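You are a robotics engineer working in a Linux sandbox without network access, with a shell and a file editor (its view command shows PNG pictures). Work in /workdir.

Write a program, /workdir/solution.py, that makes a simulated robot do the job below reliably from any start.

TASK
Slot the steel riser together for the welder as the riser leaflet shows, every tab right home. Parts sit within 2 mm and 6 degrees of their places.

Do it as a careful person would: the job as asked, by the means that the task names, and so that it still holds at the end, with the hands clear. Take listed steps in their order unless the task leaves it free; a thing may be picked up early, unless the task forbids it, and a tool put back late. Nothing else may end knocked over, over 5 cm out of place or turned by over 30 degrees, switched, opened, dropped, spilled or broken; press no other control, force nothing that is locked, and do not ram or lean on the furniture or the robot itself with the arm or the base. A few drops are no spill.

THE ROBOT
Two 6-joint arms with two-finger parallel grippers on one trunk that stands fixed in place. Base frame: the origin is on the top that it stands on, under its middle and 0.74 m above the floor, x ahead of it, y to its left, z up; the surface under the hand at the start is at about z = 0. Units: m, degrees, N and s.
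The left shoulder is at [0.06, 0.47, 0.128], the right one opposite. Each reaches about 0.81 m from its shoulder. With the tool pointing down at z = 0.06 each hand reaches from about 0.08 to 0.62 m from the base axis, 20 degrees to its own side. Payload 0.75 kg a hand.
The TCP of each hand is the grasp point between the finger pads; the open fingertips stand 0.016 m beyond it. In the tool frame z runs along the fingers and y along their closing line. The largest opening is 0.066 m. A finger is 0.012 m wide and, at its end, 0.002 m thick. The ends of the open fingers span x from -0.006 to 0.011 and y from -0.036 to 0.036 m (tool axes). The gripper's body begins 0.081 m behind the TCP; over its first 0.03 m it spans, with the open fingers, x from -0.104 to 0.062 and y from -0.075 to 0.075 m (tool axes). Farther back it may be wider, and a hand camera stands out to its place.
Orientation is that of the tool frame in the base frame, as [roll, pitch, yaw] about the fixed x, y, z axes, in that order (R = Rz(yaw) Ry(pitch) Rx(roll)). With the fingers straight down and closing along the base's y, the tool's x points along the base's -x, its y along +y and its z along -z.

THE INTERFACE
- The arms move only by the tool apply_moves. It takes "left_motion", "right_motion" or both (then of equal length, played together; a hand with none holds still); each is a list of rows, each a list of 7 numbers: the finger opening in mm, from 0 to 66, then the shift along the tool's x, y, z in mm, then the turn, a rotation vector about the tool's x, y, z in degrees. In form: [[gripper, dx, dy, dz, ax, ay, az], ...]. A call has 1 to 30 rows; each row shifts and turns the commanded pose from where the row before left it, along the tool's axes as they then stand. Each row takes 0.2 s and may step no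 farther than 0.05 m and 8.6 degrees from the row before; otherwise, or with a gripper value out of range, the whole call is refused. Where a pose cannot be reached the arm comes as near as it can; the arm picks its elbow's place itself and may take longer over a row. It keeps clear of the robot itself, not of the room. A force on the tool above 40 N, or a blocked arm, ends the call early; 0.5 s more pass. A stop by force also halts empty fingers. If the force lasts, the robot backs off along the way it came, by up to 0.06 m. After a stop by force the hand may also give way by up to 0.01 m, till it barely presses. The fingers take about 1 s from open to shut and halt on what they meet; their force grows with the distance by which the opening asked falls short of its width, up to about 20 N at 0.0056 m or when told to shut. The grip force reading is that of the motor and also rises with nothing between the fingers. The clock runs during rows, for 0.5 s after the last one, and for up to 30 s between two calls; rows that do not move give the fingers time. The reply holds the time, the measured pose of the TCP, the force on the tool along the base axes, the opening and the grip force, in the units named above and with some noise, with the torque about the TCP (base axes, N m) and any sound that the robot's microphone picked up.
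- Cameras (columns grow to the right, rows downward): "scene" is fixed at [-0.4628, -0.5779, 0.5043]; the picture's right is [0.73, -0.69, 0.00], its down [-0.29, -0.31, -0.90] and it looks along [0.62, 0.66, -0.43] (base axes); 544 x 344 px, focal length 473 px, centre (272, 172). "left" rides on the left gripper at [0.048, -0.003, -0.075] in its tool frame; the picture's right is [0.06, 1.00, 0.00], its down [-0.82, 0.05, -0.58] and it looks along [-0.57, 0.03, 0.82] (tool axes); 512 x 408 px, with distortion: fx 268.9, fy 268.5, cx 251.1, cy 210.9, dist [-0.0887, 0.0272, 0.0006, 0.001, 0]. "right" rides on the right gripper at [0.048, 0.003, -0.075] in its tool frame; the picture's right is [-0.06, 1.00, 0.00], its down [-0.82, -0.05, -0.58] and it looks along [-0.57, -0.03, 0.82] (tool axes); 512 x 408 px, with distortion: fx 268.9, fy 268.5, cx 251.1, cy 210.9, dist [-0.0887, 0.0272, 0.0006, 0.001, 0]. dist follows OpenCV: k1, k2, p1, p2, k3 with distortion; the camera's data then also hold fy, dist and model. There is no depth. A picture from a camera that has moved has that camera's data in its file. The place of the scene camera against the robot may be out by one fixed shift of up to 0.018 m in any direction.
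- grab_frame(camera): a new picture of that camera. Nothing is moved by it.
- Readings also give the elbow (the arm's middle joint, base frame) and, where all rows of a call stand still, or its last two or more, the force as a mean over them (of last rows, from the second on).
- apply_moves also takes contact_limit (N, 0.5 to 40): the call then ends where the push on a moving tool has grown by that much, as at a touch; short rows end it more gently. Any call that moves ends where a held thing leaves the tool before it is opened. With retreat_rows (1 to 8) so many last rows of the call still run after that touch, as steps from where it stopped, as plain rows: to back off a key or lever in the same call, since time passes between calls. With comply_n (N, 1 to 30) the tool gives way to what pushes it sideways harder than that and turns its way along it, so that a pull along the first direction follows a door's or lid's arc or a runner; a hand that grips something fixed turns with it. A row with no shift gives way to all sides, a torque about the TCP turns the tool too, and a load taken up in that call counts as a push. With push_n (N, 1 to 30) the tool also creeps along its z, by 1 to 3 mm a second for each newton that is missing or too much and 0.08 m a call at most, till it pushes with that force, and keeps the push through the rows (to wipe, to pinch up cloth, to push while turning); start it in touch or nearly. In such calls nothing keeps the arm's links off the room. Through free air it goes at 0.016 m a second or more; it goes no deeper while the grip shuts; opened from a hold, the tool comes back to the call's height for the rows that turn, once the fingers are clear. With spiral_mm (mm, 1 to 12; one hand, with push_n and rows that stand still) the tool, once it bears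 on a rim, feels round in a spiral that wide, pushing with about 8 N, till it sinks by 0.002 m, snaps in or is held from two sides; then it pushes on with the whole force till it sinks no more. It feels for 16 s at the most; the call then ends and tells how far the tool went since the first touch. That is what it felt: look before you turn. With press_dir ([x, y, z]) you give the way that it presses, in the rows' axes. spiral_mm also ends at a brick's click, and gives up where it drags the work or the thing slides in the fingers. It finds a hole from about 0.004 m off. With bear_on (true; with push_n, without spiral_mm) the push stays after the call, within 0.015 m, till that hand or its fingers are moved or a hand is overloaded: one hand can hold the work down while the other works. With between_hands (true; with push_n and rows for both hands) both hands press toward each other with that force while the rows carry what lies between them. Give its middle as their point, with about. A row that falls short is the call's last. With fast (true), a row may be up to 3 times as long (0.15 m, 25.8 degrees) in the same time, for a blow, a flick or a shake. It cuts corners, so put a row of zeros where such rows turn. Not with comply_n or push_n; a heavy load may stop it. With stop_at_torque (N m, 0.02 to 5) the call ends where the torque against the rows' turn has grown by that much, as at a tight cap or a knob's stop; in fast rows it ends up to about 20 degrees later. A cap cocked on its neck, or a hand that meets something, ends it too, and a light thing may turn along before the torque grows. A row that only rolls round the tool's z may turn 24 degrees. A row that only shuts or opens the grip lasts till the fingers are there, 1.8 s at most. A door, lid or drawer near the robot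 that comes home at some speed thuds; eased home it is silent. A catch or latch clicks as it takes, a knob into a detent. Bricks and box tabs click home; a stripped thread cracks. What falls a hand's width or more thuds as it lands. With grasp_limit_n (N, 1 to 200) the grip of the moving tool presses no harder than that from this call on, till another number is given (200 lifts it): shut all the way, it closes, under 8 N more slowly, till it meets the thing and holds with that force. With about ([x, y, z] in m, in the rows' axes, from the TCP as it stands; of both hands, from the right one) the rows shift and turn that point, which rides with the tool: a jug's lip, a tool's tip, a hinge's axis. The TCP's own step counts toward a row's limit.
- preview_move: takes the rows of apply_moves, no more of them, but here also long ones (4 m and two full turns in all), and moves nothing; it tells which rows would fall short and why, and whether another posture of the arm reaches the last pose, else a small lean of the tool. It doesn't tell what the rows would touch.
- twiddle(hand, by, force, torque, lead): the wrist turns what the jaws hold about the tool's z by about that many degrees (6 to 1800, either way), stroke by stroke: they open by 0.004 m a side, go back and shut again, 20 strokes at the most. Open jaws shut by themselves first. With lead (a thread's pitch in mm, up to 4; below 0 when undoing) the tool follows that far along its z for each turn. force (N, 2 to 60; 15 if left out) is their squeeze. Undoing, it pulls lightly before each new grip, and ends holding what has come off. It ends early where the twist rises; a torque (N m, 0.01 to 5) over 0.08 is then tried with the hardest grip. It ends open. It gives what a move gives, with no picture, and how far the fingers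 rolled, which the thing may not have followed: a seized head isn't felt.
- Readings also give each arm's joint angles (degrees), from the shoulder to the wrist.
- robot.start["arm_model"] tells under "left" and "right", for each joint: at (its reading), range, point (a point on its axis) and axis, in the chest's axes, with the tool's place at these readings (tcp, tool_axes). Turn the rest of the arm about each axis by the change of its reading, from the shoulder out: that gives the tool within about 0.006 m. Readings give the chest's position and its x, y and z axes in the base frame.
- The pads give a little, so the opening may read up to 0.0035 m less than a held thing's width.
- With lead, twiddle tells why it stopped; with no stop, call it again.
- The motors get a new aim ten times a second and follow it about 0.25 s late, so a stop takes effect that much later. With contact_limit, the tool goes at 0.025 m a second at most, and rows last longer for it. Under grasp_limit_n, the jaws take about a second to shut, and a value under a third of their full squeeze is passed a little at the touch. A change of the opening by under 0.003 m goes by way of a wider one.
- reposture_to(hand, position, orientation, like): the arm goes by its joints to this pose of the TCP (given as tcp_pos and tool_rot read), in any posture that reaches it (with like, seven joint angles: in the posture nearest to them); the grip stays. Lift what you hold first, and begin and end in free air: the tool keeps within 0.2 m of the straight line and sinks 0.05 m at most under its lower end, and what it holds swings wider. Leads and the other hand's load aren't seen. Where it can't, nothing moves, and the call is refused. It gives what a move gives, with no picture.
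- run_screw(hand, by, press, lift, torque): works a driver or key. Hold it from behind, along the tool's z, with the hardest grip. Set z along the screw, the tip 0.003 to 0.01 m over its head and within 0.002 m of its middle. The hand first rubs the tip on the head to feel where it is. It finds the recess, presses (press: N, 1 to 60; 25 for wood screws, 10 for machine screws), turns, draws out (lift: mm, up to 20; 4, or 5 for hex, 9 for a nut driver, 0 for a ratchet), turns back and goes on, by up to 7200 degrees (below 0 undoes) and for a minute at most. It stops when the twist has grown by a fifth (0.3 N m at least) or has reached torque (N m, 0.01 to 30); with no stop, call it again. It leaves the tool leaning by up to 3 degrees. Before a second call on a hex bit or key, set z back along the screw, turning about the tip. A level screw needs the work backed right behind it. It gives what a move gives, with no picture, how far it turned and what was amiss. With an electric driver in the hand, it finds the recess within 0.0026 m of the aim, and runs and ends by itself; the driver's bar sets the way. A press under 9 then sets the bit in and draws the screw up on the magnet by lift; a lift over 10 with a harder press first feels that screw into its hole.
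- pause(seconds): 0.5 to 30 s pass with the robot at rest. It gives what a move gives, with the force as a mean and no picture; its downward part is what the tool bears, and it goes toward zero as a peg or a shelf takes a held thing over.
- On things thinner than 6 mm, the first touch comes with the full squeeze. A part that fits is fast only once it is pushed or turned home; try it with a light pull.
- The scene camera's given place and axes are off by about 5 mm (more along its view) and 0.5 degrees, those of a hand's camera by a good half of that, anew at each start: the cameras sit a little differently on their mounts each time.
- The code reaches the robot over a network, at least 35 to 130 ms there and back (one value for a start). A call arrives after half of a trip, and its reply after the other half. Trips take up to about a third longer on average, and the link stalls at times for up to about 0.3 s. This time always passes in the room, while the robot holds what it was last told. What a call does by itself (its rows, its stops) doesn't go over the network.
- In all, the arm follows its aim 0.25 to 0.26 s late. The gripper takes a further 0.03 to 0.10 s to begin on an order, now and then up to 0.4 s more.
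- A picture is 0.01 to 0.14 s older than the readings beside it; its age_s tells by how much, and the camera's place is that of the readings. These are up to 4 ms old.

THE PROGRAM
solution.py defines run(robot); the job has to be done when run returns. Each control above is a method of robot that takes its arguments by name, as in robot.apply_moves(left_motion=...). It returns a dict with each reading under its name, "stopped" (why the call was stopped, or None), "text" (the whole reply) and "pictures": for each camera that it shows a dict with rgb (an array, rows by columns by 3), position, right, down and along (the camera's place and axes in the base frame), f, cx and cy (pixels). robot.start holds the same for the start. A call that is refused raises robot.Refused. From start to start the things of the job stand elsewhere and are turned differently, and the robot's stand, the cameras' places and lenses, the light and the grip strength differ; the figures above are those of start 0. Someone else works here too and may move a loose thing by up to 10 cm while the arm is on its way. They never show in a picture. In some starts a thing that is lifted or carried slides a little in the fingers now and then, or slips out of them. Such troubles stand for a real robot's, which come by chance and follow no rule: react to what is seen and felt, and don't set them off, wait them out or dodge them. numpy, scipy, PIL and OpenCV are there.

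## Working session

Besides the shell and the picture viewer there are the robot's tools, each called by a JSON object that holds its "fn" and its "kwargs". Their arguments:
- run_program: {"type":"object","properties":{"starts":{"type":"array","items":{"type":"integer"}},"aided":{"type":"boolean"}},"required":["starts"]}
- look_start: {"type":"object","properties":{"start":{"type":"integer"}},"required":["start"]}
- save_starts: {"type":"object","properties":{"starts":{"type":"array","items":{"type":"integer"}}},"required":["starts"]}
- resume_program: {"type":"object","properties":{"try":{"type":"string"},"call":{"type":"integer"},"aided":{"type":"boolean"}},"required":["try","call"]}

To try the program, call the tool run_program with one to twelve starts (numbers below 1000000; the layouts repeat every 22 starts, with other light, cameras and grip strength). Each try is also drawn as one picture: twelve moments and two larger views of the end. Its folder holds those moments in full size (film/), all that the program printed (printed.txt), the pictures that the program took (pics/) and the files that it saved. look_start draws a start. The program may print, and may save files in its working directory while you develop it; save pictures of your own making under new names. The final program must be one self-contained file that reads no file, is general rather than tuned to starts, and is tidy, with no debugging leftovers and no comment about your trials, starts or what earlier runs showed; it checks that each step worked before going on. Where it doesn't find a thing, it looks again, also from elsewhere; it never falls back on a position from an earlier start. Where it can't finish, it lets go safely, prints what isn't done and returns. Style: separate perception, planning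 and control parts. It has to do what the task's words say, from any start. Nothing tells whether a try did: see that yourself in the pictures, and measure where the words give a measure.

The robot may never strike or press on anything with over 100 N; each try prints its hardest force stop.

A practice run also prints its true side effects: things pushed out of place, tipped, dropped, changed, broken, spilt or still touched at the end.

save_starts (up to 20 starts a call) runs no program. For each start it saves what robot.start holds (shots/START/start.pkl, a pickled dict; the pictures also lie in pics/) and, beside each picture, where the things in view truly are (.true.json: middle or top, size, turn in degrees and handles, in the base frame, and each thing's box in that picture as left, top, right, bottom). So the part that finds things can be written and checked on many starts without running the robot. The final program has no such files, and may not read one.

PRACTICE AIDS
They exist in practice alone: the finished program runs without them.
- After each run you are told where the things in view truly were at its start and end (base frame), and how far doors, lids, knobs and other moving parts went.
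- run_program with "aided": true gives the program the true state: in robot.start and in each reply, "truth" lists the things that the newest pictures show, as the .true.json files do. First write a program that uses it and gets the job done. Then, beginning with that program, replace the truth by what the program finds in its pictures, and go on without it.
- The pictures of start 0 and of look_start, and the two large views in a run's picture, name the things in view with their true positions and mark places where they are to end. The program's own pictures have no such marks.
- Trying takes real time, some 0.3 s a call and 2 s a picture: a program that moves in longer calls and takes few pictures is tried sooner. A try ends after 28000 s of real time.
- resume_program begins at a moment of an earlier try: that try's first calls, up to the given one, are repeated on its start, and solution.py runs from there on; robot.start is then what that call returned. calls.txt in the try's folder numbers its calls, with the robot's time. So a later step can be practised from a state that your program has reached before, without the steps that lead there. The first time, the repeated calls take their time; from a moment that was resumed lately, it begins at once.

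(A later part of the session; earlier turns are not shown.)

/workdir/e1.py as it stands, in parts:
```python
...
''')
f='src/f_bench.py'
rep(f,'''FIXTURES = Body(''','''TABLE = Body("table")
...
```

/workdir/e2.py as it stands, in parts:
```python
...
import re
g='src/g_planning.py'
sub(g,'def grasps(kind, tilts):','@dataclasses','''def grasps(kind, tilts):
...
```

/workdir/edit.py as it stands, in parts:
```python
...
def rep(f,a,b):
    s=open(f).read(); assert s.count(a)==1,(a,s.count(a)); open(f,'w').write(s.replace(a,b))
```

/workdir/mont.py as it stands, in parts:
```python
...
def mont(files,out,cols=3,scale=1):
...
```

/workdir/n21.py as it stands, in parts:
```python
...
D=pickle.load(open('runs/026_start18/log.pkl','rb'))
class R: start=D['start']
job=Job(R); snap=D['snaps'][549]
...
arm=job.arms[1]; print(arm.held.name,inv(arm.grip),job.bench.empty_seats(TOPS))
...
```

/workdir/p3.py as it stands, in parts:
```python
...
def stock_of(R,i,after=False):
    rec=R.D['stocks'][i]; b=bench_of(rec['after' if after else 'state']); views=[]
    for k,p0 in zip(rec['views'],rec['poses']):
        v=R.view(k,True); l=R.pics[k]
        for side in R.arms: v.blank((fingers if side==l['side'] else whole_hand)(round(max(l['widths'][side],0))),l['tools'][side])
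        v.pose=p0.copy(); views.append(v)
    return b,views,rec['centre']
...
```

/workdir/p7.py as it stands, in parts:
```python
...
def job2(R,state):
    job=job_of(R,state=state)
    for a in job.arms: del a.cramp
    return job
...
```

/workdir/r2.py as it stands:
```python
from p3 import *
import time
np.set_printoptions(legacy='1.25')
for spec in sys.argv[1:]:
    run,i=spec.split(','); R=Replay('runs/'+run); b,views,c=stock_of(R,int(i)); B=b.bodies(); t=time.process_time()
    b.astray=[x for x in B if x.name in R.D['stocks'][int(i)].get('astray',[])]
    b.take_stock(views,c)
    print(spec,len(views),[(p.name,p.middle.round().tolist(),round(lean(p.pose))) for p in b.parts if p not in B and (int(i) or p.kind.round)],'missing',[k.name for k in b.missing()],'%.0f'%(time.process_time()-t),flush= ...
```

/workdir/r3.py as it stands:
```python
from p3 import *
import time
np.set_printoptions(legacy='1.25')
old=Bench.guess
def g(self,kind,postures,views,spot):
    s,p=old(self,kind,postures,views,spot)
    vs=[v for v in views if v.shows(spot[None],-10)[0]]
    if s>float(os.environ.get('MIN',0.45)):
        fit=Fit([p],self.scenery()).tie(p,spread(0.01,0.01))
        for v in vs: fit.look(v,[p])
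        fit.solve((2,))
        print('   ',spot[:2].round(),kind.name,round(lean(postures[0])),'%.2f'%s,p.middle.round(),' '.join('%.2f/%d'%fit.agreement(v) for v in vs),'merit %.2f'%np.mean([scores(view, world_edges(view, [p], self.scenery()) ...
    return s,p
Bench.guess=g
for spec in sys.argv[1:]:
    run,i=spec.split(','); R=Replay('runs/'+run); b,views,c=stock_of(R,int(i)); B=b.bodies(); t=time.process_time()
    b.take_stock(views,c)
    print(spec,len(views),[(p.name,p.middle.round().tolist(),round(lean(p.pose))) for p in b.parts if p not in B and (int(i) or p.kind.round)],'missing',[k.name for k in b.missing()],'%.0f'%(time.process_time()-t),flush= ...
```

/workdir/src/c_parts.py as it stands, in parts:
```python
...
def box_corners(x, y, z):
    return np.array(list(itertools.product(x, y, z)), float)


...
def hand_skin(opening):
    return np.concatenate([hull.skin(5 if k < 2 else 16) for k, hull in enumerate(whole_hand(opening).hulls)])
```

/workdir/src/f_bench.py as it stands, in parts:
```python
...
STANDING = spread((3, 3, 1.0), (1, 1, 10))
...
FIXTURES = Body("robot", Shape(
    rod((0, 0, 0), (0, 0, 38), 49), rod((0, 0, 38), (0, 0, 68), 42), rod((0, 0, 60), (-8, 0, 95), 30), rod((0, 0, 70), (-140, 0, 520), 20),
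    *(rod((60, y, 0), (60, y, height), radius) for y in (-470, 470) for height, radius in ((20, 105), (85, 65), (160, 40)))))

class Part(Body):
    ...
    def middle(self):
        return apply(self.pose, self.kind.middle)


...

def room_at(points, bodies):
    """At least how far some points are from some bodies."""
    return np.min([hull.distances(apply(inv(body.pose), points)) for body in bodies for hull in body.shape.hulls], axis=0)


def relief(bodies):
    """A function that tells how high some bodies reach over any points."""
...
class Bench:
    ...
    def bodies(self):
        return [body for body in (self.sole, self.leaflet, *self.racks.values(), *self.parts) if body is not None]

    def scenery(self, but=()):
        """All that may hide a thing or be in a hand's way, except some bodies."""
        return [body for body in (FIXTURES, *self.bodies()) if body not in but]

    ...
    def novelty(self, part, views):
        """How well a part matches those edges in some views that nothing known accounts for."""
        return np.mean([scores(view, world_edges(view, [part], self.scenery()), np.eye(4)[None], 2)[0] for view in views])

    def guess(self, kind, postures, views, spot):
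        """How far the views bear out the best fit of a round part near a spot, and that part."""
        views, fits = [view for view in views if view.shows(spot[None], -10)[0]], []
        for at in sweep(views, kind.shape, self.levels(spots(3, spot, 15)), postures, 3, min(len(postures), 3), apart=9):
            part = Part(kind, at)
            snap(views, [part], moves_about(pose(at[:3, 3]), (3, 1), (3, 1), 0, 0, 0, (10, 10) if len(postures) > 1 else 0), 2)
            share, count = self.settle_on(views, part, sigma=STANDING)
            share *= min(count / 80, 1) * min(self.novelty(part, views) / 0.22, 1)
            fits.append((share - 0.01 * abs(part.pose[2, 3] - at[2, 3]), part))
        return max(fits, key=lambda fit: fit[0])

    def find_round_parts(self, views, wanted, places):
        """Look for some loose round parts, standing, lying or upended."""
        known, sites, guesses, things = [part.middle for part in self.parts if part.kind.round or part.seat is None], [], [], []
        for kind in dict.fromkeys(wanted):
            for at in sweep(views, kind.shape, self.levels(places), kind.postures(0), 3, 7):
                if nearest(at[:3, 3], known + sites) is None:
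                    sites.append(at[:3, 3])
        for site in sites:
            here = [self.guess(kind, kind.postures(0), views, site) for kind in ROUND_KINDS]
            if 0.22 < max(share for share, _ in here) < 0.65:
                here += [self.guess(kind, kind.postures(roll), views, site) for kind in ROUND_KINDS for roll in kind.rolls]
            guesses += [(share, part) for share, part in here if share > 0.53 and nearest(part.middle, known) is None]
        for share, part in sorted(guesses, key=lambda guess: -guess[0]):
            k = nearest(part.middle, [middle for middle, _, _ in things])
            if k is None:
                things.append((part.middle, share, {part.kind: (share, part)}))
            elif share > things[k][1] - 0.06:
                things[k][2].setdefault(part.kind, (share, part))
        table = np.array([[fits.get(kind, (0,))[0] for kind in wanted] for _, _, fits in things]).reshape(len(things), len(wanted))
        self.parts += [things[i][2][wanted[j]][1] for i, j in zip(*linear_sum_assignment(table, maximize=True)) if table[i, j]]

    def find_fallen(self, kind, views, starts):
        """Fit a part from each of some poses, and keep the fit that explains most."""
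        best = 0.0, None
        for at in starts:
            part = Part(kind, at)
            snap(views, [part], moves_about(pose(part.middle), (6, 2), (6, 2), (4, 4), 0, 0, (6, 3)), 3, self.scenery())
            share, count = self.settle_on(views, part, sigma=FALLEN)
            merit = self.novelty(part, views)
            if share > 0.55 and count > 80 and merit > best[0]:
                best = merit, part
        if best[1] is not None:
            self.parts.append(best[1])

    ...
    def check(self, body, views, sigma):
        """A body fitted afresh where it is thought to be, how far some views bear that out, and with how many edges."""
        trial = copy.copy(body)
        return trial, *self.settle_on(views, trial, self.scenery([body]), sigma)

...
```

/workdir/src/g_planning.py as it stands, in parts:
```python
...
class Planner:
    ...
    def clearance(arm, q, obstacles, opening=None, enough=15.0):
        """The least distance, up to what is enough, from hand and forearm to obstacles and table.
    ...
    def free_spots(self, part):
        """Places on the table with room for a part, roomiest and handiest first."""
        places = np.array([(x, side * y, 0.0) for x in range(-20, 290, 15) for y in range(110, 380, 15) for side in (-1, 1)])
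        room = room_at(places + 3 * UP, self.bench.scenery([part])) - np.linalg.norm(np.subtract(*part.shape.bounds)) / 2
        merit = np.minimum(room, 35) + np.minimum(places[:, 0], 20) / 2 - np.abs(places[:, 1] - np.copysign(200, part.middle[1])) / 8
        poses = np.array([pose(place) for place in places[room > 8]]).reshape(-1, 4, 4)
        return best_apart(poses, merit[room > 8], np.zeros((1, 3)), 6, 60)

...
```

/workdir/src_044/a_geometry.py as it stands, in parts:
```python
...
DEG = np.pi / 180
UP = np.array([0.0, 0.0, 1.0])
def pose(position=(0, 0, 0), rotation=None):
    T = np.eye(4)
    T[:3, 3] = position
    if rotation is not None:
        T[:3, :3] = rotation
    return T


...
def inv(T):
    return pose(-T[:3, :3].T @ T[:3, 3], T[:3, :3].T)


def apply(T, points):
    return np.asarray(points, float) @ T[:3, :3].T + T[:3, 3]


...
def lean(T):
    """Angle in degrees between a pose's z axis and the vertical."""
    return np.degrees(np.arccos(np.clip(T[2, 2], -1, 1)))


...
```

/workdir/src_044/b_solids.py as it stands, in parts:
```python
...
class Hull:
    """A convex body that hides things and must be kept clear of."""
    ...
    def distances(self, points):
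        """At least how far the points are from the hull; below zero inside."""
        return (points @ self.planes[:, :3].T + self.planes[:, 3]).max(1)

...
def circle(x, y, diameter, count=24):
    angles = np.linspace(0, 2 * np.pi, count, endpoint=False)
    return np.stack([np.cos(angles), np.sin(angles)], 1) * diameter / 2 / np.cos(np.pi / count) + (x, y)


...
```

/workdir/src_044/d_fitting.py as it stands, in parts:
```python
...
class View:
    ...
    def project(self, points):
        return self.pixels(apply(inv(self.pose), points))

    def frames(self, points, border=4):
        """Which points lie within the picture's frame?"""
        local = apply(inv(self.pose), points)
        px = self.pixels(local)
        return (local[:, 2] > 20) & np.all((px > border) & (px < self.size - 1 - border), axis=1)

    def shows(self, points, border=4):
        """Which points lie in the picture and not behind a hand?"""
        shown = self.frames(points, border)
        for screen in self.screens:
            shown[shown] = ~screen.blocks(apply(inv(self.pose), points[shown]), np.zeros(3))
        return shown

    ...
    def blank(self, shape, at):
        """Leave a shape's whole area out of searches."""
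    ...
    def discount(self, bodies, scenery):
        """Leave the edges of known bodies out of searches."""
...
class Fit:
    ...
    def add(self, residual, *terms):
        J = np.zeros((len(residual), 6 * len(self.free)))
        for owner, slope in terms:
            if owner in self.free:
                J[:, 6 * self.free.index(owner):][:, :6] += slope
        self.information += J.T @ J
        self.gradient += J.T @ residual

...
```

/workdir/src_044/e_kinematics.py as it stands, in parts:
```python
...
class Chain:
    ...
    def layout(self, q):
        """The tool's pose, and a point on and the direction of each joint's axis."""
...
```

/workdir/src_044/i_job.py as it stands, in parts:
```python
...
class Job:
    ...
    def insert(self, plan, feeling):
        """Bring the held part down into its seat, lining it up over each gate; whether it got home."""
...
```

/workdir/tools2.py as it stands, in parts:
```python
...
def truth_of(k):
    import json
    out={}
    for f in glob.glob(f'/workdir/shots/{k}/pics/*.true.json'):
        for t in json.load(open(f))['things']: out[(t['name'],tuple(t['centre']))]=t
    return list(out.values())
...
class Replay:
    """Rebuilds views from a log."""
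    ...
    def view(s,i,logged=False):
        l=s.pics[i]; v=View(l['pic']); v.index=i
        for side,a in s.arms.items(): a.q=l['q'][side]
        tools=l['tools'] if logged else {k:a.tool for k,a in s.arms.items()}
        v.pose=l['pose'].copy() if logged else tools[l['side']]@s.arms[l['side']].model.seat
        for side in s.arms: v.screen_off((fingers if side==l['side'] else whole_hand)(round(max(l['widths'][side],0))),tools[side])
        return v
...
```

```bash
cd /workdir && cat > r6.py <<'EOF'
from p3 import *
np.set_printoptions(legacy='1.25')
rows=[]
for run in sys.argv[1:]:
    try: R=Replay(run)
    except Exception as e: continue
    S=R.D.get('stocks',[])
    if not S or len(S[0]['state'])>2: continue
    b,views,c=stock_of(R,0,True); new=[p for p in b.parts if p.kind.round]
    for p in new: b.parts.remove(p)
    for v in views:
        v.discount(b.bodies(),b.bodies())
        for body in filter(None,(FIXTURES,b.leaflet)): v.blank(body.shape,body.pose)
    for p in new:
        vs=[v for v in views if v.shows(p.middle[None]*(1,1,0),-10)[0]]
        rows.append((round(float(b.novelty(p,vs)),2),run[5:],p.name,p.middle.round().tolist(),round(lean(p.pose)),len(vs),'share %.2f %d'%b.check(p,views,STANDING)[1:]))
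print(len(rows))
for r in sorted(rows)[:22]: print(*r)
EOF
python r6.py runs/03[0-9]* runs/04[0-4]* 2>&1 | tail -30; python p3.py 036_start0,3,289,-119,9
```

```text
239
0.11 044_start147 short bush [-44.0, 415.0, 13.0] 91 4 share 0.75 87
0.21 030_start33 brass pilot [282.0, -248.0, 19.0] 0 7 share 0.70 254
0.22 030_start42 brass pilot [-2.0, -134.0, 8.0] 91 7 share 0.68 358
0.22 043_start130 brass pilot [-3.0, -133.0, 8.0] 90 7 share 0.70 353
0.23 031_start17 brass pilot [357.0, -250.0, 19.0] 1 5 share 0.64 219
0.24 038_start121 brass pilot [281.0, -248.0, 19.0] 0 7 share 0.71 269
0.24 043_start127 brass pilot [357.0, -250.0, 20.0] 0 5 share 0.69 233
0.24 044_start149 brass pilot [357.0, -249.0, 20.0] 0 6 share 0.64 264
0.25 031_start2 brass pilot [340.0, -338.0, 20.0] 0 5 share 0.62 235
0.25 031_start5 brass pilot [190.0, -256.0, 23.0] 0 8 share 0.66 392
0.25 031_start9 tall boss [69.0, -69.0, 21.0] 0 9 share 0.70 654
0.25 038_start120 tall boss [214.0, -394.0, 22.0] 1 6 share 0.55 330
0.25 044_start141 tall boss [69.0, -69.0, 22.0] 0 9 share 0.77 660
0.26 031_start14 tall boss [188.0, -399.0, 23.0] 1 5 share 0.69 287
0.26 031_start9 brass pilot [64.0, -322.0, 20.0] 0 6 share 0.78 294
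0.26 038_start124 tall boss [188.0, -399.0, 23.0] 1 5 share 0.72 279
0.26 044_start143 brass pilot [281.0, -249.0, 19.0] 0 6 share 0.73 245
0.27 038_start122 brass pilot [194.0, -327.0, 20.0] 0 7 share 0.62 423
0.27 038_start124 brass pilot [60.0, -313.0, 19.0] 0 6 share 0.78 293
0.27 043_start134 brass pilot [341.0, -338.0, 19.0] 0 5 share 0.64 237
0.27 044_start140 brass pilot [311.0, -311.0, 19.0] 0 6 share 0.67 299
0.27 044_start141 brass pilot [65.0, -322.0, 19.0] 1 6 share 0.77 293
```

View /workdir/v/a.png

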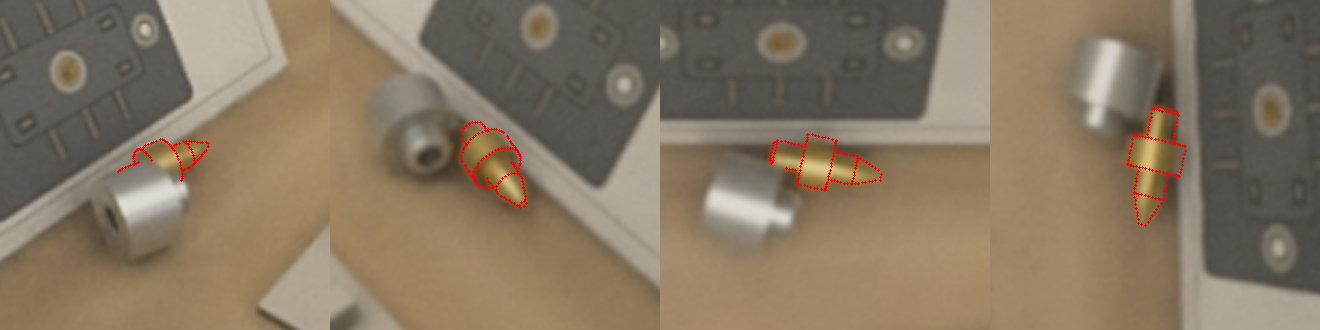

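```bash
cd /workdir && cat > r7.py <<'EOF'
from p3 import *
ims=[]
for run,p in (('044_start147',(60,470,10)),('044_start147',(60,-470,10))):
    R=Replay('runs/'+run); b,views,c=stock_of(R,0,True); p=np.array(p,float)
    vs=sorted([v for v in views if v.frames((p-[50,np.sign(p[1])*50,0])[None])[0]],key=lambda v:np.linalg.norm(v.eye-p))[:3]
    for v in vs:
        im=np.ascontiguousarray((255*(v.rgb[...,::-1]/255.)**0.6).astype(np.uint8))
        for z in (0,20):
            ring=np.array([(*c,z) for c in circle(p[0],p[1],210,10)]); ring=np.concatenate([np.linspace(a,b_,8) for a,b_ in zip(ring,np.roll(ring,1,0))])
            for q in v.project(ring[v.frames(ring)]): cv2.circle(im,tuple(np.round(q).astype(int).tolist()),1,(0,0,255) if z else (0,255,0),-1)
        ims.append(cv2.rotate(im,cv2.ROTATE_180))
mont(ims,'v/a.png',3,1)
EOF
python r7.py
```

```text
(no output)
```

View /workdir/v/a.png

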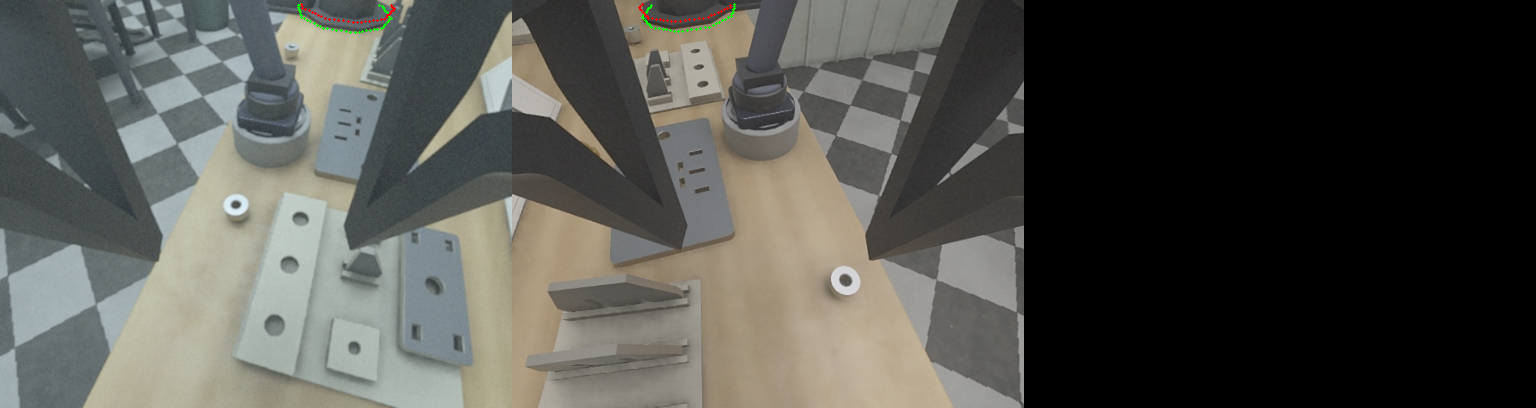

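```bash
cd /workdir && cat > r7.py <<'EOF'
from p3 import *
ims=[]
cands=[]
for run in ('044_start147','044_start139','044_start138'):
    R=Replay('runs/'+run)
    for i,l in enumerate(R.pics):
        if l['tag'] not in('survey','search'): continue
        v=R.view(i,True)
        for y in (470,-470):
            p=np.array([-50,y*0.92,10.])
            if v.shows(p[None],40)[0]: cands.append((np.linalg.norm(v.eye-p),run,i,y))
cands.sort(); print(cands[:8])
seen=set()
for d,run,i,y in cands:
    if (round(d/15),y) in seen or len(ims)>=4: continue
    seen.add((round(d/15),y)); v=Replay('runs/'+run).view(i,True)
    c=v.project(np.array([[-40,y*0.92,10.]]))[0]; zoom=3; half=75
    M=np.array([[zoom,0,-(c[0]-half)*zoom],[0,zoom,-(c[1]-half)*zoom]])
    im=cv2.warpAffine((255*(v.rgb[...,::-1]/255.)**0.55).astype(np.uint8),M,(2*half*zoom,)*2,flags=cv2.INTER_CUBIC)
    for x in range(-120,41,40):
        for yy in range(350,480,20):
            q=M@[*v.project(np.array([[x,np.sign(y)*yy,0.]]))[0],1]; cv2.circle(im,tuple(np.round(q).astype(int).tolist()),2,(0,0,255) if yy==410 else (0,255,0) if x!=-40 else (255,255,0),-1)
    ims.append(cv2.rotate(im,cv2.ROTATE_180))
mont(ims,'v/a.png',4,1)
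EOF
python r7.py
```

```text
[(np.float64(302.01018767331544), '044_start138', 36, -470), (np.float64(303.6881197563823), '044_start138', 35, -470), (np.float64(559.3517802864548), '044_start138', 188, -470), (np.float64(559.4944391735908), '044_start138', 345, 470), (np.float64(559.941463442556), '044_start138', 253, -470), (np.float64(560.3663671201314), '044_start138', 185, 470), (np.float64(560.767771239678), '044_start138', 348, -470), (np.float64(560.9821594691756), '044_start138', 508, -470)]
```

View /workdir/v/a.png

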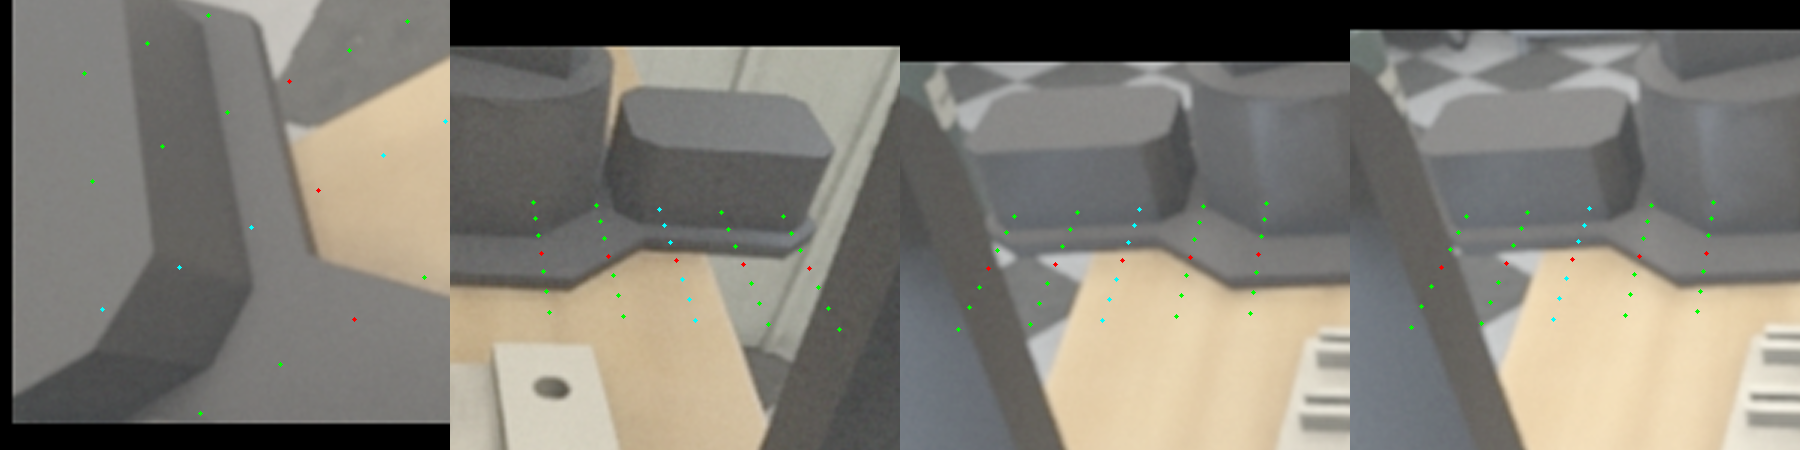

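```bash
cd /workdir && cat > /tmp/e.py <<'EOF'
import sys; sys.path.insert(0,'/workdir')
from edit import *
f='src/f_bench.py'
rep(f,'''for height, radius in ((20, 105), (85, 65), (160, 40)))))''','''for height, radius in ((20, 105), (85, 65), (160, 40))),
    *(Hull(box_corners((-115, 0), (y - 52, y + 52), (0, 70))) for y in (-470, 470))))''')
rep(f,'''            share *= min(count / 80, 1) * min(self.novelty(part, views) / 0.22, 1)
            fits.append((share - 0.01 * abs(part.pose[2, 3] - at[2, 3]), part))
''','''            doubt = 0.8 * max(0.2 - self.novelty(part, views), 0) + 0.01 * abs(part.pose[2, 3] - at[2, 3])
            fits.append((share * min(count / 80, 1) - doubt, part))
''')
rep(f,'if 0.22 < max(share for share, _ in here) < 0.65','if 0.27 < max(share for share, _ in here) < 0.65')
rep(f,'''        best = 0.0, None
        for at in starts:''','''        best = 0.08, None
        for at in starts:''')
rep(f,'''def room_at(points, bodies):
    """At least how far some points are from some bodies."""
    return np.min([hull.distances(apply(inv(body.pose), points)) for body in bodies for hull in body.shape.hulls], axis=0)


''','')
f='src/g_planning.py'
rep(f,'''        room = room_at(places + 3 * UP, self.bench.scenery([part])) - np.linalg.norm(np.subtract(*part.shape.bounds)) / 2
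''','''        room = np.min([hull.distances(apply(inv(body.pose), places + 3 * UP)) for body in self.bench.scenery([part]) for hull in body.shape.hulls], axis=0)
        room -= np.linalg.norm(np.subtract(*part.shape.bounds)) / 2
''')
EOF
python /tmp/e.py && (python r2.py 044_start147,0 044_start139,1 044_start139,2 044_start139,5 044_start140,3 036_start0,3 > /tmp/o1 & python r2.py 044_start138,12 044_start138,29 044_start148,1 044_start143,1 044_start145,4 044_start150,2 044_start142,1 >/tmp/o2; wait; cat /tmp/o1 /tmp/o2)
```

```text
044_start147,0 12 [('short bush', [-16.0, 220.0, 20.0], 0), ('short bush', [-1.0, -126.0, 19.0], 0), ('brass pilot', [227.0, -14.0, 18.0], 0), ('tall boss', [181.0, -338.0, 22.0], 0)] missing [] 62
044_start139,1 4 [('short bush', [4.0, -162.0, 15.0], 60)] missing [] 18
044_start139,2 4 [('short bush', [4.0, -162.0, 15.0], 60)] missing [] 13
044_start139,5 6 [] missing ['short bush'] 7
044_start140,3 7 [('tall boss', [249.0, -69.0, 21.0], 44)] missing [] 25
036_start0,3 4 [] missing ['brass pilot'] 8
044_start138,12 4 [] missing ['top plate'] 11
044_start138,29 4 [] missing ['top plate'] 10
044_start148,1 8 [('short bush', [206.0, 8.0, 2.0], 180)] missing [] 16
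044_start143,1 4 [('short bush', [18.0, -174.0, 14.0], 90)] missing [] 16
044_start145,4 8 [('brass pilot', [290.0, -2.0, 8.0], 89), ('top plate', [226.0, -31.0, 4.0], 2)] missing [] 59
044_start150,2 4 [('short bush', [76.0, -310.0, 4.0], 180)] missing [] 11
044_start142,1 10 [('brass pilot', [214.0, -333.0, 19.0], 0)] missing [] 20
```

```bash
cd /workdir && MIN=0.1 python r3.py 036_start0,3 | grep "\[ *2[6-9][0-9]\. *-1[012]" | head; grep -n "STOP" runs/044_start145/ex.txt runs/044_start149/ex.txt | cut -c1-160; grep -B7 -A3 "passed its limit" runs/044_start145/ex.txt runs/044_start149/ex.txt -h | cut -c1-220 | grep -v TROUBLE | head -40
```

```text
    [ 296. -130.] short bush 0 0.28 [ 295. -129.   20.] 0.39/77 0.36/93 0.35/89 0.36/95 merit 0.10
    [ 296. -130.] tall boss 0 0.21 [ 289. -124.   21.] 0.28/72 0.35/97 0.30/101 0.37/106 merit 0.06
    [ 296. -130.] short bush 90 0.49 [ 292. -109.   12.] 0.49/37 0.41/66 0.62/61 0.62/69 merit 0.13
    [ 296. -130.] short bush 180 0.34 [ 295. -127.    2.] 0.43/62 0.40/88 0.42/101 0.43/107 merit 0.10
    [ 296. -130.] tall boss 180 0.27 [ 295. -123.    7.] 0.37/71 0.31/101 0.36/117 0.38/121 merit 0.09
    [ 296. -130.] brass pilot 90 0.51 [ 289. -119.    9.] 0.57/50 0.55/82 0.52/79 0.61/86 merit 0.13
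    [ 299. -106.] short bush 0 0.24 [ 296. -117.   19.] 0.29/61 0.33/88 0.37/89 0.38/93 merit 0.05
    [ 299. -106.] tall boss 0 0.27 [ 286. -115.   21.] 0.34/71 0.33/92 0.41/93 0.44/100 merit 0.06
    [ 299. -106.] brass pilot 0 0.24 [ 298. -107.   17.] 0.26/51 0.39/77 0.43/76 0.43/77 merit 0.03
runs/044_start145/ex.txt:37:STOP [215s #192] apply_moves stopped in row 1 (right hand): the force on the tool passed its limit at 40 N (the readings are from af
runs/044_start145/ex.txt:105:STOP [422s #392] apply_moves stopped in row 18 (left hand): the held thing left the tool; the commanded pose is now the measured on
runs/044_start145/ex.txt:133:STOP [543s #481] apply_moves stopped in row 1 (left hand): the held thing left the tool; the commanded pose is now the measured one
runs/044_start149/ex.txt:47:STOP [248s #182] apply_moves stopped in row 1 (right hand): the force on the tool passed its limit at 43 N (the readings are from af
    creep -0.5,-0.1,-1.1/0.1 -0.4,-0.3,-1.0/0.2 -0.4,-0.5,-1.0/0.2
TRUTH [('short bush', [197.0, -401.0, 13.0], 90, -121.0)]
STOCK 1 [196s #179] 4 views [ 177.9 -390.7  106.9] found [('t bush', [196.0, -402.0, 13.0], 90, False)] missing [] cpu 9
PICK [207s #181] short bush right [ 196.1 -402.2   13.3] seat sole plate [74.  0.  0.] lean 42 width 26 price 23
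  look 9 [209s #183] 0.87 0.87 h2 cam 0.3 moved (-0.1 0.1 0.7 | 0.8 -0.2 0.0) cpu 0.1
    creep 1.8,-0.3,-0.1/0.7 0.8,-1.0,1.1/0.3 0.6,-0.9,0.6/0.7
  look 10 [212s #187] 0.86 0.86 h2 cam 0.2 moved (-0.1 0.1 0.5 | -0.1 -0.0 0.0) cpu 0.1
STOP [215s #192] apply_moves stopped in row 1 (right hand): the force on the tool passed its limit at 40 N (the readings are from after the stop); the commanded pose is now the measured one ["right joints allow a turn ab
    creep 0.4,0.7,0.6/0.4 0.9,-0.3,0.5/0.5 4.9,-2.1,1.4/1.2 9.1,-3.4,2.3/2.0
    creep 1.8,0.5,1.2/0.8 -1.5,0.4,-3.3/0.9 -0.7,0.4,-0.3/0.4
PICK [222s #199] short bush right [ 197.2 -402.7   13.5] seat sole plate [74.  0.  0.] lean 42 width 26 price 34
--
    creep -0.6,-0.2,-0.2/0.1 0.5,2.2,0.4/0.2 0.9,2.7,0.4/0.8
TRUTH [('short bush', [188.0, -250.0, 11.0], 180, -40.0)]
STOCK 2 [224s #163] 4 views [ 186.5 -251.7   13.1] found [('t bush', [186.0, -252.0, 13.0], 180, False)] missing [] cpu 7
PICK [234s #166] short bush right [ 186.1 -252.2   13.1] seat table [ 271.1 -198.4   13. ] lean 45 width 26 price 65
  look 11 [238s #168] 0.83 0.83 h2 cam 0.7 moved (-0.8 0.4 -0.3 | -0.1 0.7 0.4) cpu 0.1
    creep -0.1,-0.8,1.6/0.2 0.9,-0.2,2.4/0.4 3.6,-1.8,3.3/0.9 3.4,-0.9,1.9/0.9 -4.7,1.5,-2.6/1.4 -0.6,-1.8,-2.9/0.9 0.1,-1.1,-2.4/0.7 2.8,-0.5,-1.1/0.9
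  look 12 [245s #177] 0.85 0.85 h2 cam 0.3 moved (-0.4 -0.1 0.1 | 0.2 0.4 1.7) cpu 0.1
STOP [248s #182] apply_moves stopped in row 1 (right hand): the force on the tool passed its limit at 43 N (the readings are from after the stop); the commanded pose is now the measured one ["right joints allow a turn ab
    creep 1.1,-1.2,-0.4/1.2 0.9,-0.2,0.9/0.2 1.6,-0.9,1.4/0.4 8.2,-2.2,3.8/2.2
    creep 1.0,0.3,0.1/0.5 0.8,0.7,-0.4/0.5 0.3,0.8,-0.7/0.5
PICK [254s #189] short bush right [ 186.7 -253.2   13.3] seat table [ 271.1 -198.4   13. ] lean 46 width 26 price 72
```

```bash
cd /workdir && cat > r8.py <<'EOF'
from p7 import *
np.set_printoptions(legacy='1.25',precision=1)
ims=[]
for run,c0,c1 in (('044_start145',186,193),('044_start149',170,183)):
    R=Replay('runs/'+run); job=job2(R,R.D['stocks'][1]['after']); arm=job.arms[1]
    for m in R.moves:
        if c0<=m['call']<=c1:
            T=m['tool']; print(m['call'],m['q']/DEG,(m['aims'][-1]-m['q'])/DEG,T[:3,3],np.array(m['f']))
            last=m
    print('axes',T[:3,:3].T.round(2).tolist())
    tool,pts,_=arm.layout(last['q']); print(pts.round())
    P=apply(tool,hand_skin(38)); print('lowest',P[:,2].min(), [(o.name,round(job.planner.clearance(arm,last['q'],[o],38,30),1)) for o in job.bench.scenery() if job.planner.clearance(arm,last['q'],[o],38,30)<12])
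    k=[i for i,l in enumerate(R.pics) if l['time']<last['t']][-1]; ims.append(cv2.rotate(np.ascontiguousarray(R.pics[k]['pic']['rgb'][...,::-1]),cv2.ROTATE_180))
mont(ims,'v/a.png',2,1)
EOF
python r8.py
```

```text
186 [ -4.6   6.6 134.1  19.   79.   17.2] [ 0.3 -0.5 -0.2  0.4 -0.2 -0.3] [ 229.1 -422.2   40.1] [ 1.4 -1.3  4.5]
188 [ -3.7   6.3 135.   19.1  77.6  17.1] [-0.2 -1.6 -0.1  0.5 -0.1 -0.4] [ 226.3 -419.3   36.7] [ 8.2 -1.5 -4. ]
189 [ -3.7   6.3 136.   19.4  76.3  16.6] [ 0.1 -0.3 -0.3  0.3  0.2 -0.2] [ 223.6 -418.5   32.7] [1.7 0.5 5.7]
190 [ -3.7   6.4 136.3  19.6  75.1  16.5] [ 0.4 -0.1  0.2  0.5  0.3 -0.2] [ 224.5 -418.3   29.7] [ 7.9 -3.1  9.3]
191 [ -3.7   6.3 136.7  19.8  73.9  16.5] [ 1.   0.6  1.   0.7  0.6 -0.1] [ 225.4 -417.8   26.9] [ 9.7 -4.4 21.4]
192 [ -3.5   6.4 137.1  20.   73.   16.4] [ 1.8  1.4  2.   1.2  0.7 -0.1] [ 224.9 -417.2   24.5] [4.  0.6 1.1]
axes [[-0.66, 0.39, 0.64], [0.51, 0.86, 0.02], [-0.54, 0.34, -0.77]]
[[  60. -470.   80.]
 [  60. -470.  128.]
 [ 154. -475.  419.]
 [ 274. -481.  259.]
 [ 334. -484.  179.]
 [ 277. -449.   98.]]
lowest 10.648758815117974 [('short bush', 4.8)]
170 [ 12.2  -8.5 154.2  60.4  55.8  41.5] [-0.5  0.3 -0.1 -0.8 -0.   0.4] [ 199.9 -293.3   46.2] [ 1.8 -1.3  4.3]
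171 [ 14.2  -6.2 154.9  64.1  52.9  38.9] [-0.1  0.6  0.  -0.8  0.  -0.1] [ 199.6 -287.    36.5] [-0.7 -3.4 18. ]
172 [ 14.7  -6.  154.9  64.3  52.4  39.2] [ 0.2  1.1  0.1 -0.8  0.2 -0.6] [ 199.3 -286.    35.2] [-4.1 -5.7 26.4]
173 [ 16.8  -5.4 155.1  63.9  51.6  39.3] [-1.5  1.  -0.  -0.4  1.  -1.2] [ 191.7 -283.3   30.9] [2.9 0.7 3.1]
174 [ 15.4  -5.4 155.2  63.9  51.6  39.1] [-1.9  1.  -0.2  0.   1.3 -1.5] [ 195.5 -286.7   30.7] [1.6 1.  2.1]
175 [ 15.4  -5.4 155.1  64.2  51.7  39. ] [-2.1  1.  -0.8  0.1  1.4 -1.8] [ 196.2 -286.1   31.1] [-5.9  0.1 -0.6]
176 [ 15.1  -5.3 155.   64.7  51.8  38.8] [-1.9  0.9 -0.8 -0.3  1.4 -1.9] [ 198.8 -285.6   32.3] [-6.3  0.3  2.6]
178 [ 15.5  -4.2 155.3  66.5  51.1  36.6] [-1.5  0.8  0.2  0.1  0.9 -1. ] [ 198.3 -283.4   28.8] [ 2.7 -0.2  4.1]
179 [ 16.8  -3.7 155.7  68.5  50.2  36.7] [-1.7  1.1  0.2  0.1  1.1 -1.5] [ 196.4 -279.2   26.8] [2.9 0.2 3.8]
180 [ 17.7  -3.  156.   70.1  49.3  35.9] [-1.5  1.3  0.3  0.3  1.  -1.9] [ 195.5 -276.5   24. ] [ 2.8 -1.4  9.3]
181 [ 18.1  -2.9 156.   72.   48.1  35.9] [-0.5  2.1  0.6  0.5  1.2 -3.4] [ 200.1 -274.5   23.2] [-2.6 -7.2 33.8]
182 [ 18.6  -3.  156.2  72.6  47.5  35.5] [ 0.9  4.2  0.8  1.8  1.4 -5.6] [ 199.8 -273.7   22.5] [-3.5  2.6  4. ]
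axes [[-0.16, 0.68, 0.71], [0.98, 0.22, 0.01], [-0.15, 0.7, -0.7]]
[[  60. -470.   80.]
 [  60. -470.  128.]
 [ 101. -456.  431.]
 [ 187. -427.  252.]
 [ 229. -413.  163.]
 [ 214. -339.   90.]]
lowest 8.18163811697733 [('short bush', -1.2)]
```

View /workdir/v/a.png

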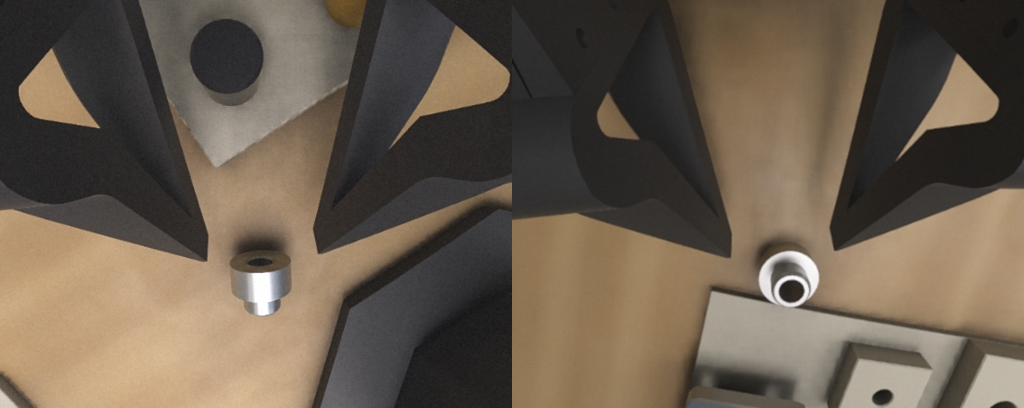

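```bash
cd /workdir && cat > r9.py <<'EOF'
from tools2 import *
mine=('sole plate','short bush','gusset','cheek plate','cross web','slotted top plate','tall boss','brass pilot')
for k in range(22):
    try: T=truth_of(k)
    except Exception as e: print(k,e); continue
    print(k,'; '.join('%s %s %s y%.0f'%(t['name'][:14],(np.array(t.get('centre',t.get('top',[0,0,0])))*1000).round().astype(int).tolist(),(np.array(t.get('size',[0]))*1000).round().astype(int).tolist() if 'rack' in t['name'] or 'tray' in t['name'] or k==0 else '',t.get('yaw',0)) for t in T if t['name'] not in mine and 'leaflet' not in t['name'] and t['name'] not in('plate rack','bush rack'))[:420])
EOF
python r9.py; cat runs/044_start149/printed.txt | tail -5
```

```text
0 tabbed gusset [132, -113, 34] [30, 6, 57] y0; tabbed gusset [132, -159, 34] [30, 6, 57] y0; slotted sole p [130, 50, 6] [190, 128, 12] y-90; red guide post [436, -438, 43] [21, 21, 72] y-90
1 tabbed gusset [125, -109, 34]  y-3; tabbed gusset [122, -155, 34]  y-3; red guide post [436, -438, 43]  y-90; red guide post [436, -546, 43]  y-90; blue heel post [382, -492, 27]  y-90; blue heel post [328, -438, 27]  y-90; black rest but [328, -492, 23]  y-90; blue heel post [382, -546, 27]  y-90
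2 tabbed gusset [132, -113, 34]  y0; tabbed gusset [132, -159, 34]  y0; slotted sole p [130, 50, 6]  y-90; blue heel post [328, -438, 27]  y-90
3 tabbed gusset [113, -120, 34]  y4; tabbed gusset [116, -166, 34]  y4; slotted sole p [130, 50, 6]  y-90; blue heel post [328, -438, 27]  y-90
4 tabbed gusset [102, -111, 34]  y1; tabbed gusset [103, -157, 34]  y1; slotted sole p [130, 50, 6]  y-90; blue heel post [328, -438, 27]  y-90
5 tabbed gusset [132, -113, 34]  y0; tabbed gusset [132, -159, 34]  y0; slotted sole p [130, 50, 6]  y-90; red guide post [436, -438, 43]  y-90
6 tabbed gusset [102, -147, 34]  y3; slotted sole p [130, 0, 6]  y-90; blue heel post [328, -488, 27]  y-90; black rest but [274, -488, 23]  y-90
7 tabbed gusset [132, -113, 34]  y0; tabbed gusset [132, -159, 34]  y0; slotted sole p [130, 50, 6]  y-90; black rest but [274, -438, 23]  y-90
8 tabbed gusset [113, -112, 34]  y-1; tabbed gusset [113, -158, 34]  y-1; slotted sole p [130, 50, 6]  y-90; blue heel post [328, -438, 27]  y-90
9 tabbed gusset [132, -113, 34]  y0; tabbed gusset [132, -159, 34]  y0; slotted sole p [130, 50, 6]  y-90; blue heel post [328, -438, 27]  y-90
10 tabbed gusset [132, -113, 34]  y0; tabbed gusset [132, -159, 34]  y0; slotted sole p [130, 50, 6]  y-90; red guide post [436, -438, 43]  y-90; blue heel post [328, -438, 27]  y-90; black rest but [274, -438, 23]  y-90
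11 tabbed gusset [132, -113, 34]  y0; slotted sole p [130, 50, 6]  y-90; blue heel post [328, -438, 27]  y-90; black rest but [274, -438, 23]  y-90
12 tabbed gusset [132, -163, 34]  y0; tabbed gusset [132, -209, 34]  y0; slotted sole p [130, 0, 6]  y-90; blue heel post [328, -488, 27]  y-90; black rest but [274, -488, 23]  y-90
13 tabbed gusset [132, -113, 34]  y0; tabbed gusset [132, -159, 34]  y0; slotted sole p [130, 50, 6]  y-90
14 tabbed gusset [132, -113, 34]  y0; tabbed gusset [132, -159, 34]  y0; slotted sole p [130, 50, 6]  y-90; blue heel post [328, -438, 27]  y-90
15 tabbed gusset [132, -113, 34]  y0; tabbed gusset [132, -159, 34]  y0; slotted sole p [130, 50, 6]  y-90; blue heel post [328, -438, 27]  y-90
16 tabbed gusset [132, -113, 34]  y0; tabbed gusset [132, -159, 34]  y0; slotted sole p [130, 50, 6]  y-90; blue heel post [328, -438, 27]  y-90
17 tabbed gusset [128, -86, 34]  y0; tabbed gusset [128, -132, 34]  y0; slotted sole p [130, 50, 6]  y-90; blue heel post [328, -438, 27]  y-90
18 tabbed gusset [132, -113, 34]  y0; tabbed gusset [132, -159, 34]  y0; slotted sole p [130, 50, 6]  y-90; black rest but [274, -438, 23]  y-90
19 tabbed gusset [132, -113, 34]  y0; tabbed gusset [132, -159, 34]  y0; slotted sole p [130, 50, 6]  y-90; red guide post [436, -438, 43]  y-90
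20 tabbed gusset [132, -113, 34]  y0; tabbed gusset [132, -159, 34]  y0; slotted sole p [130, 50, 6]  y-90
21 tabbed gusset [112, -93, 34]  y1; tabbed gusset [113, -139, 34]  y1; slotted sole p [130, 50, 6]  y-90; blue heel post [328, -438, 27]  y-90
Giving up: no top plate can be brought to its seat.
Not fitted: top plate, tall boss, brass pilot.
```

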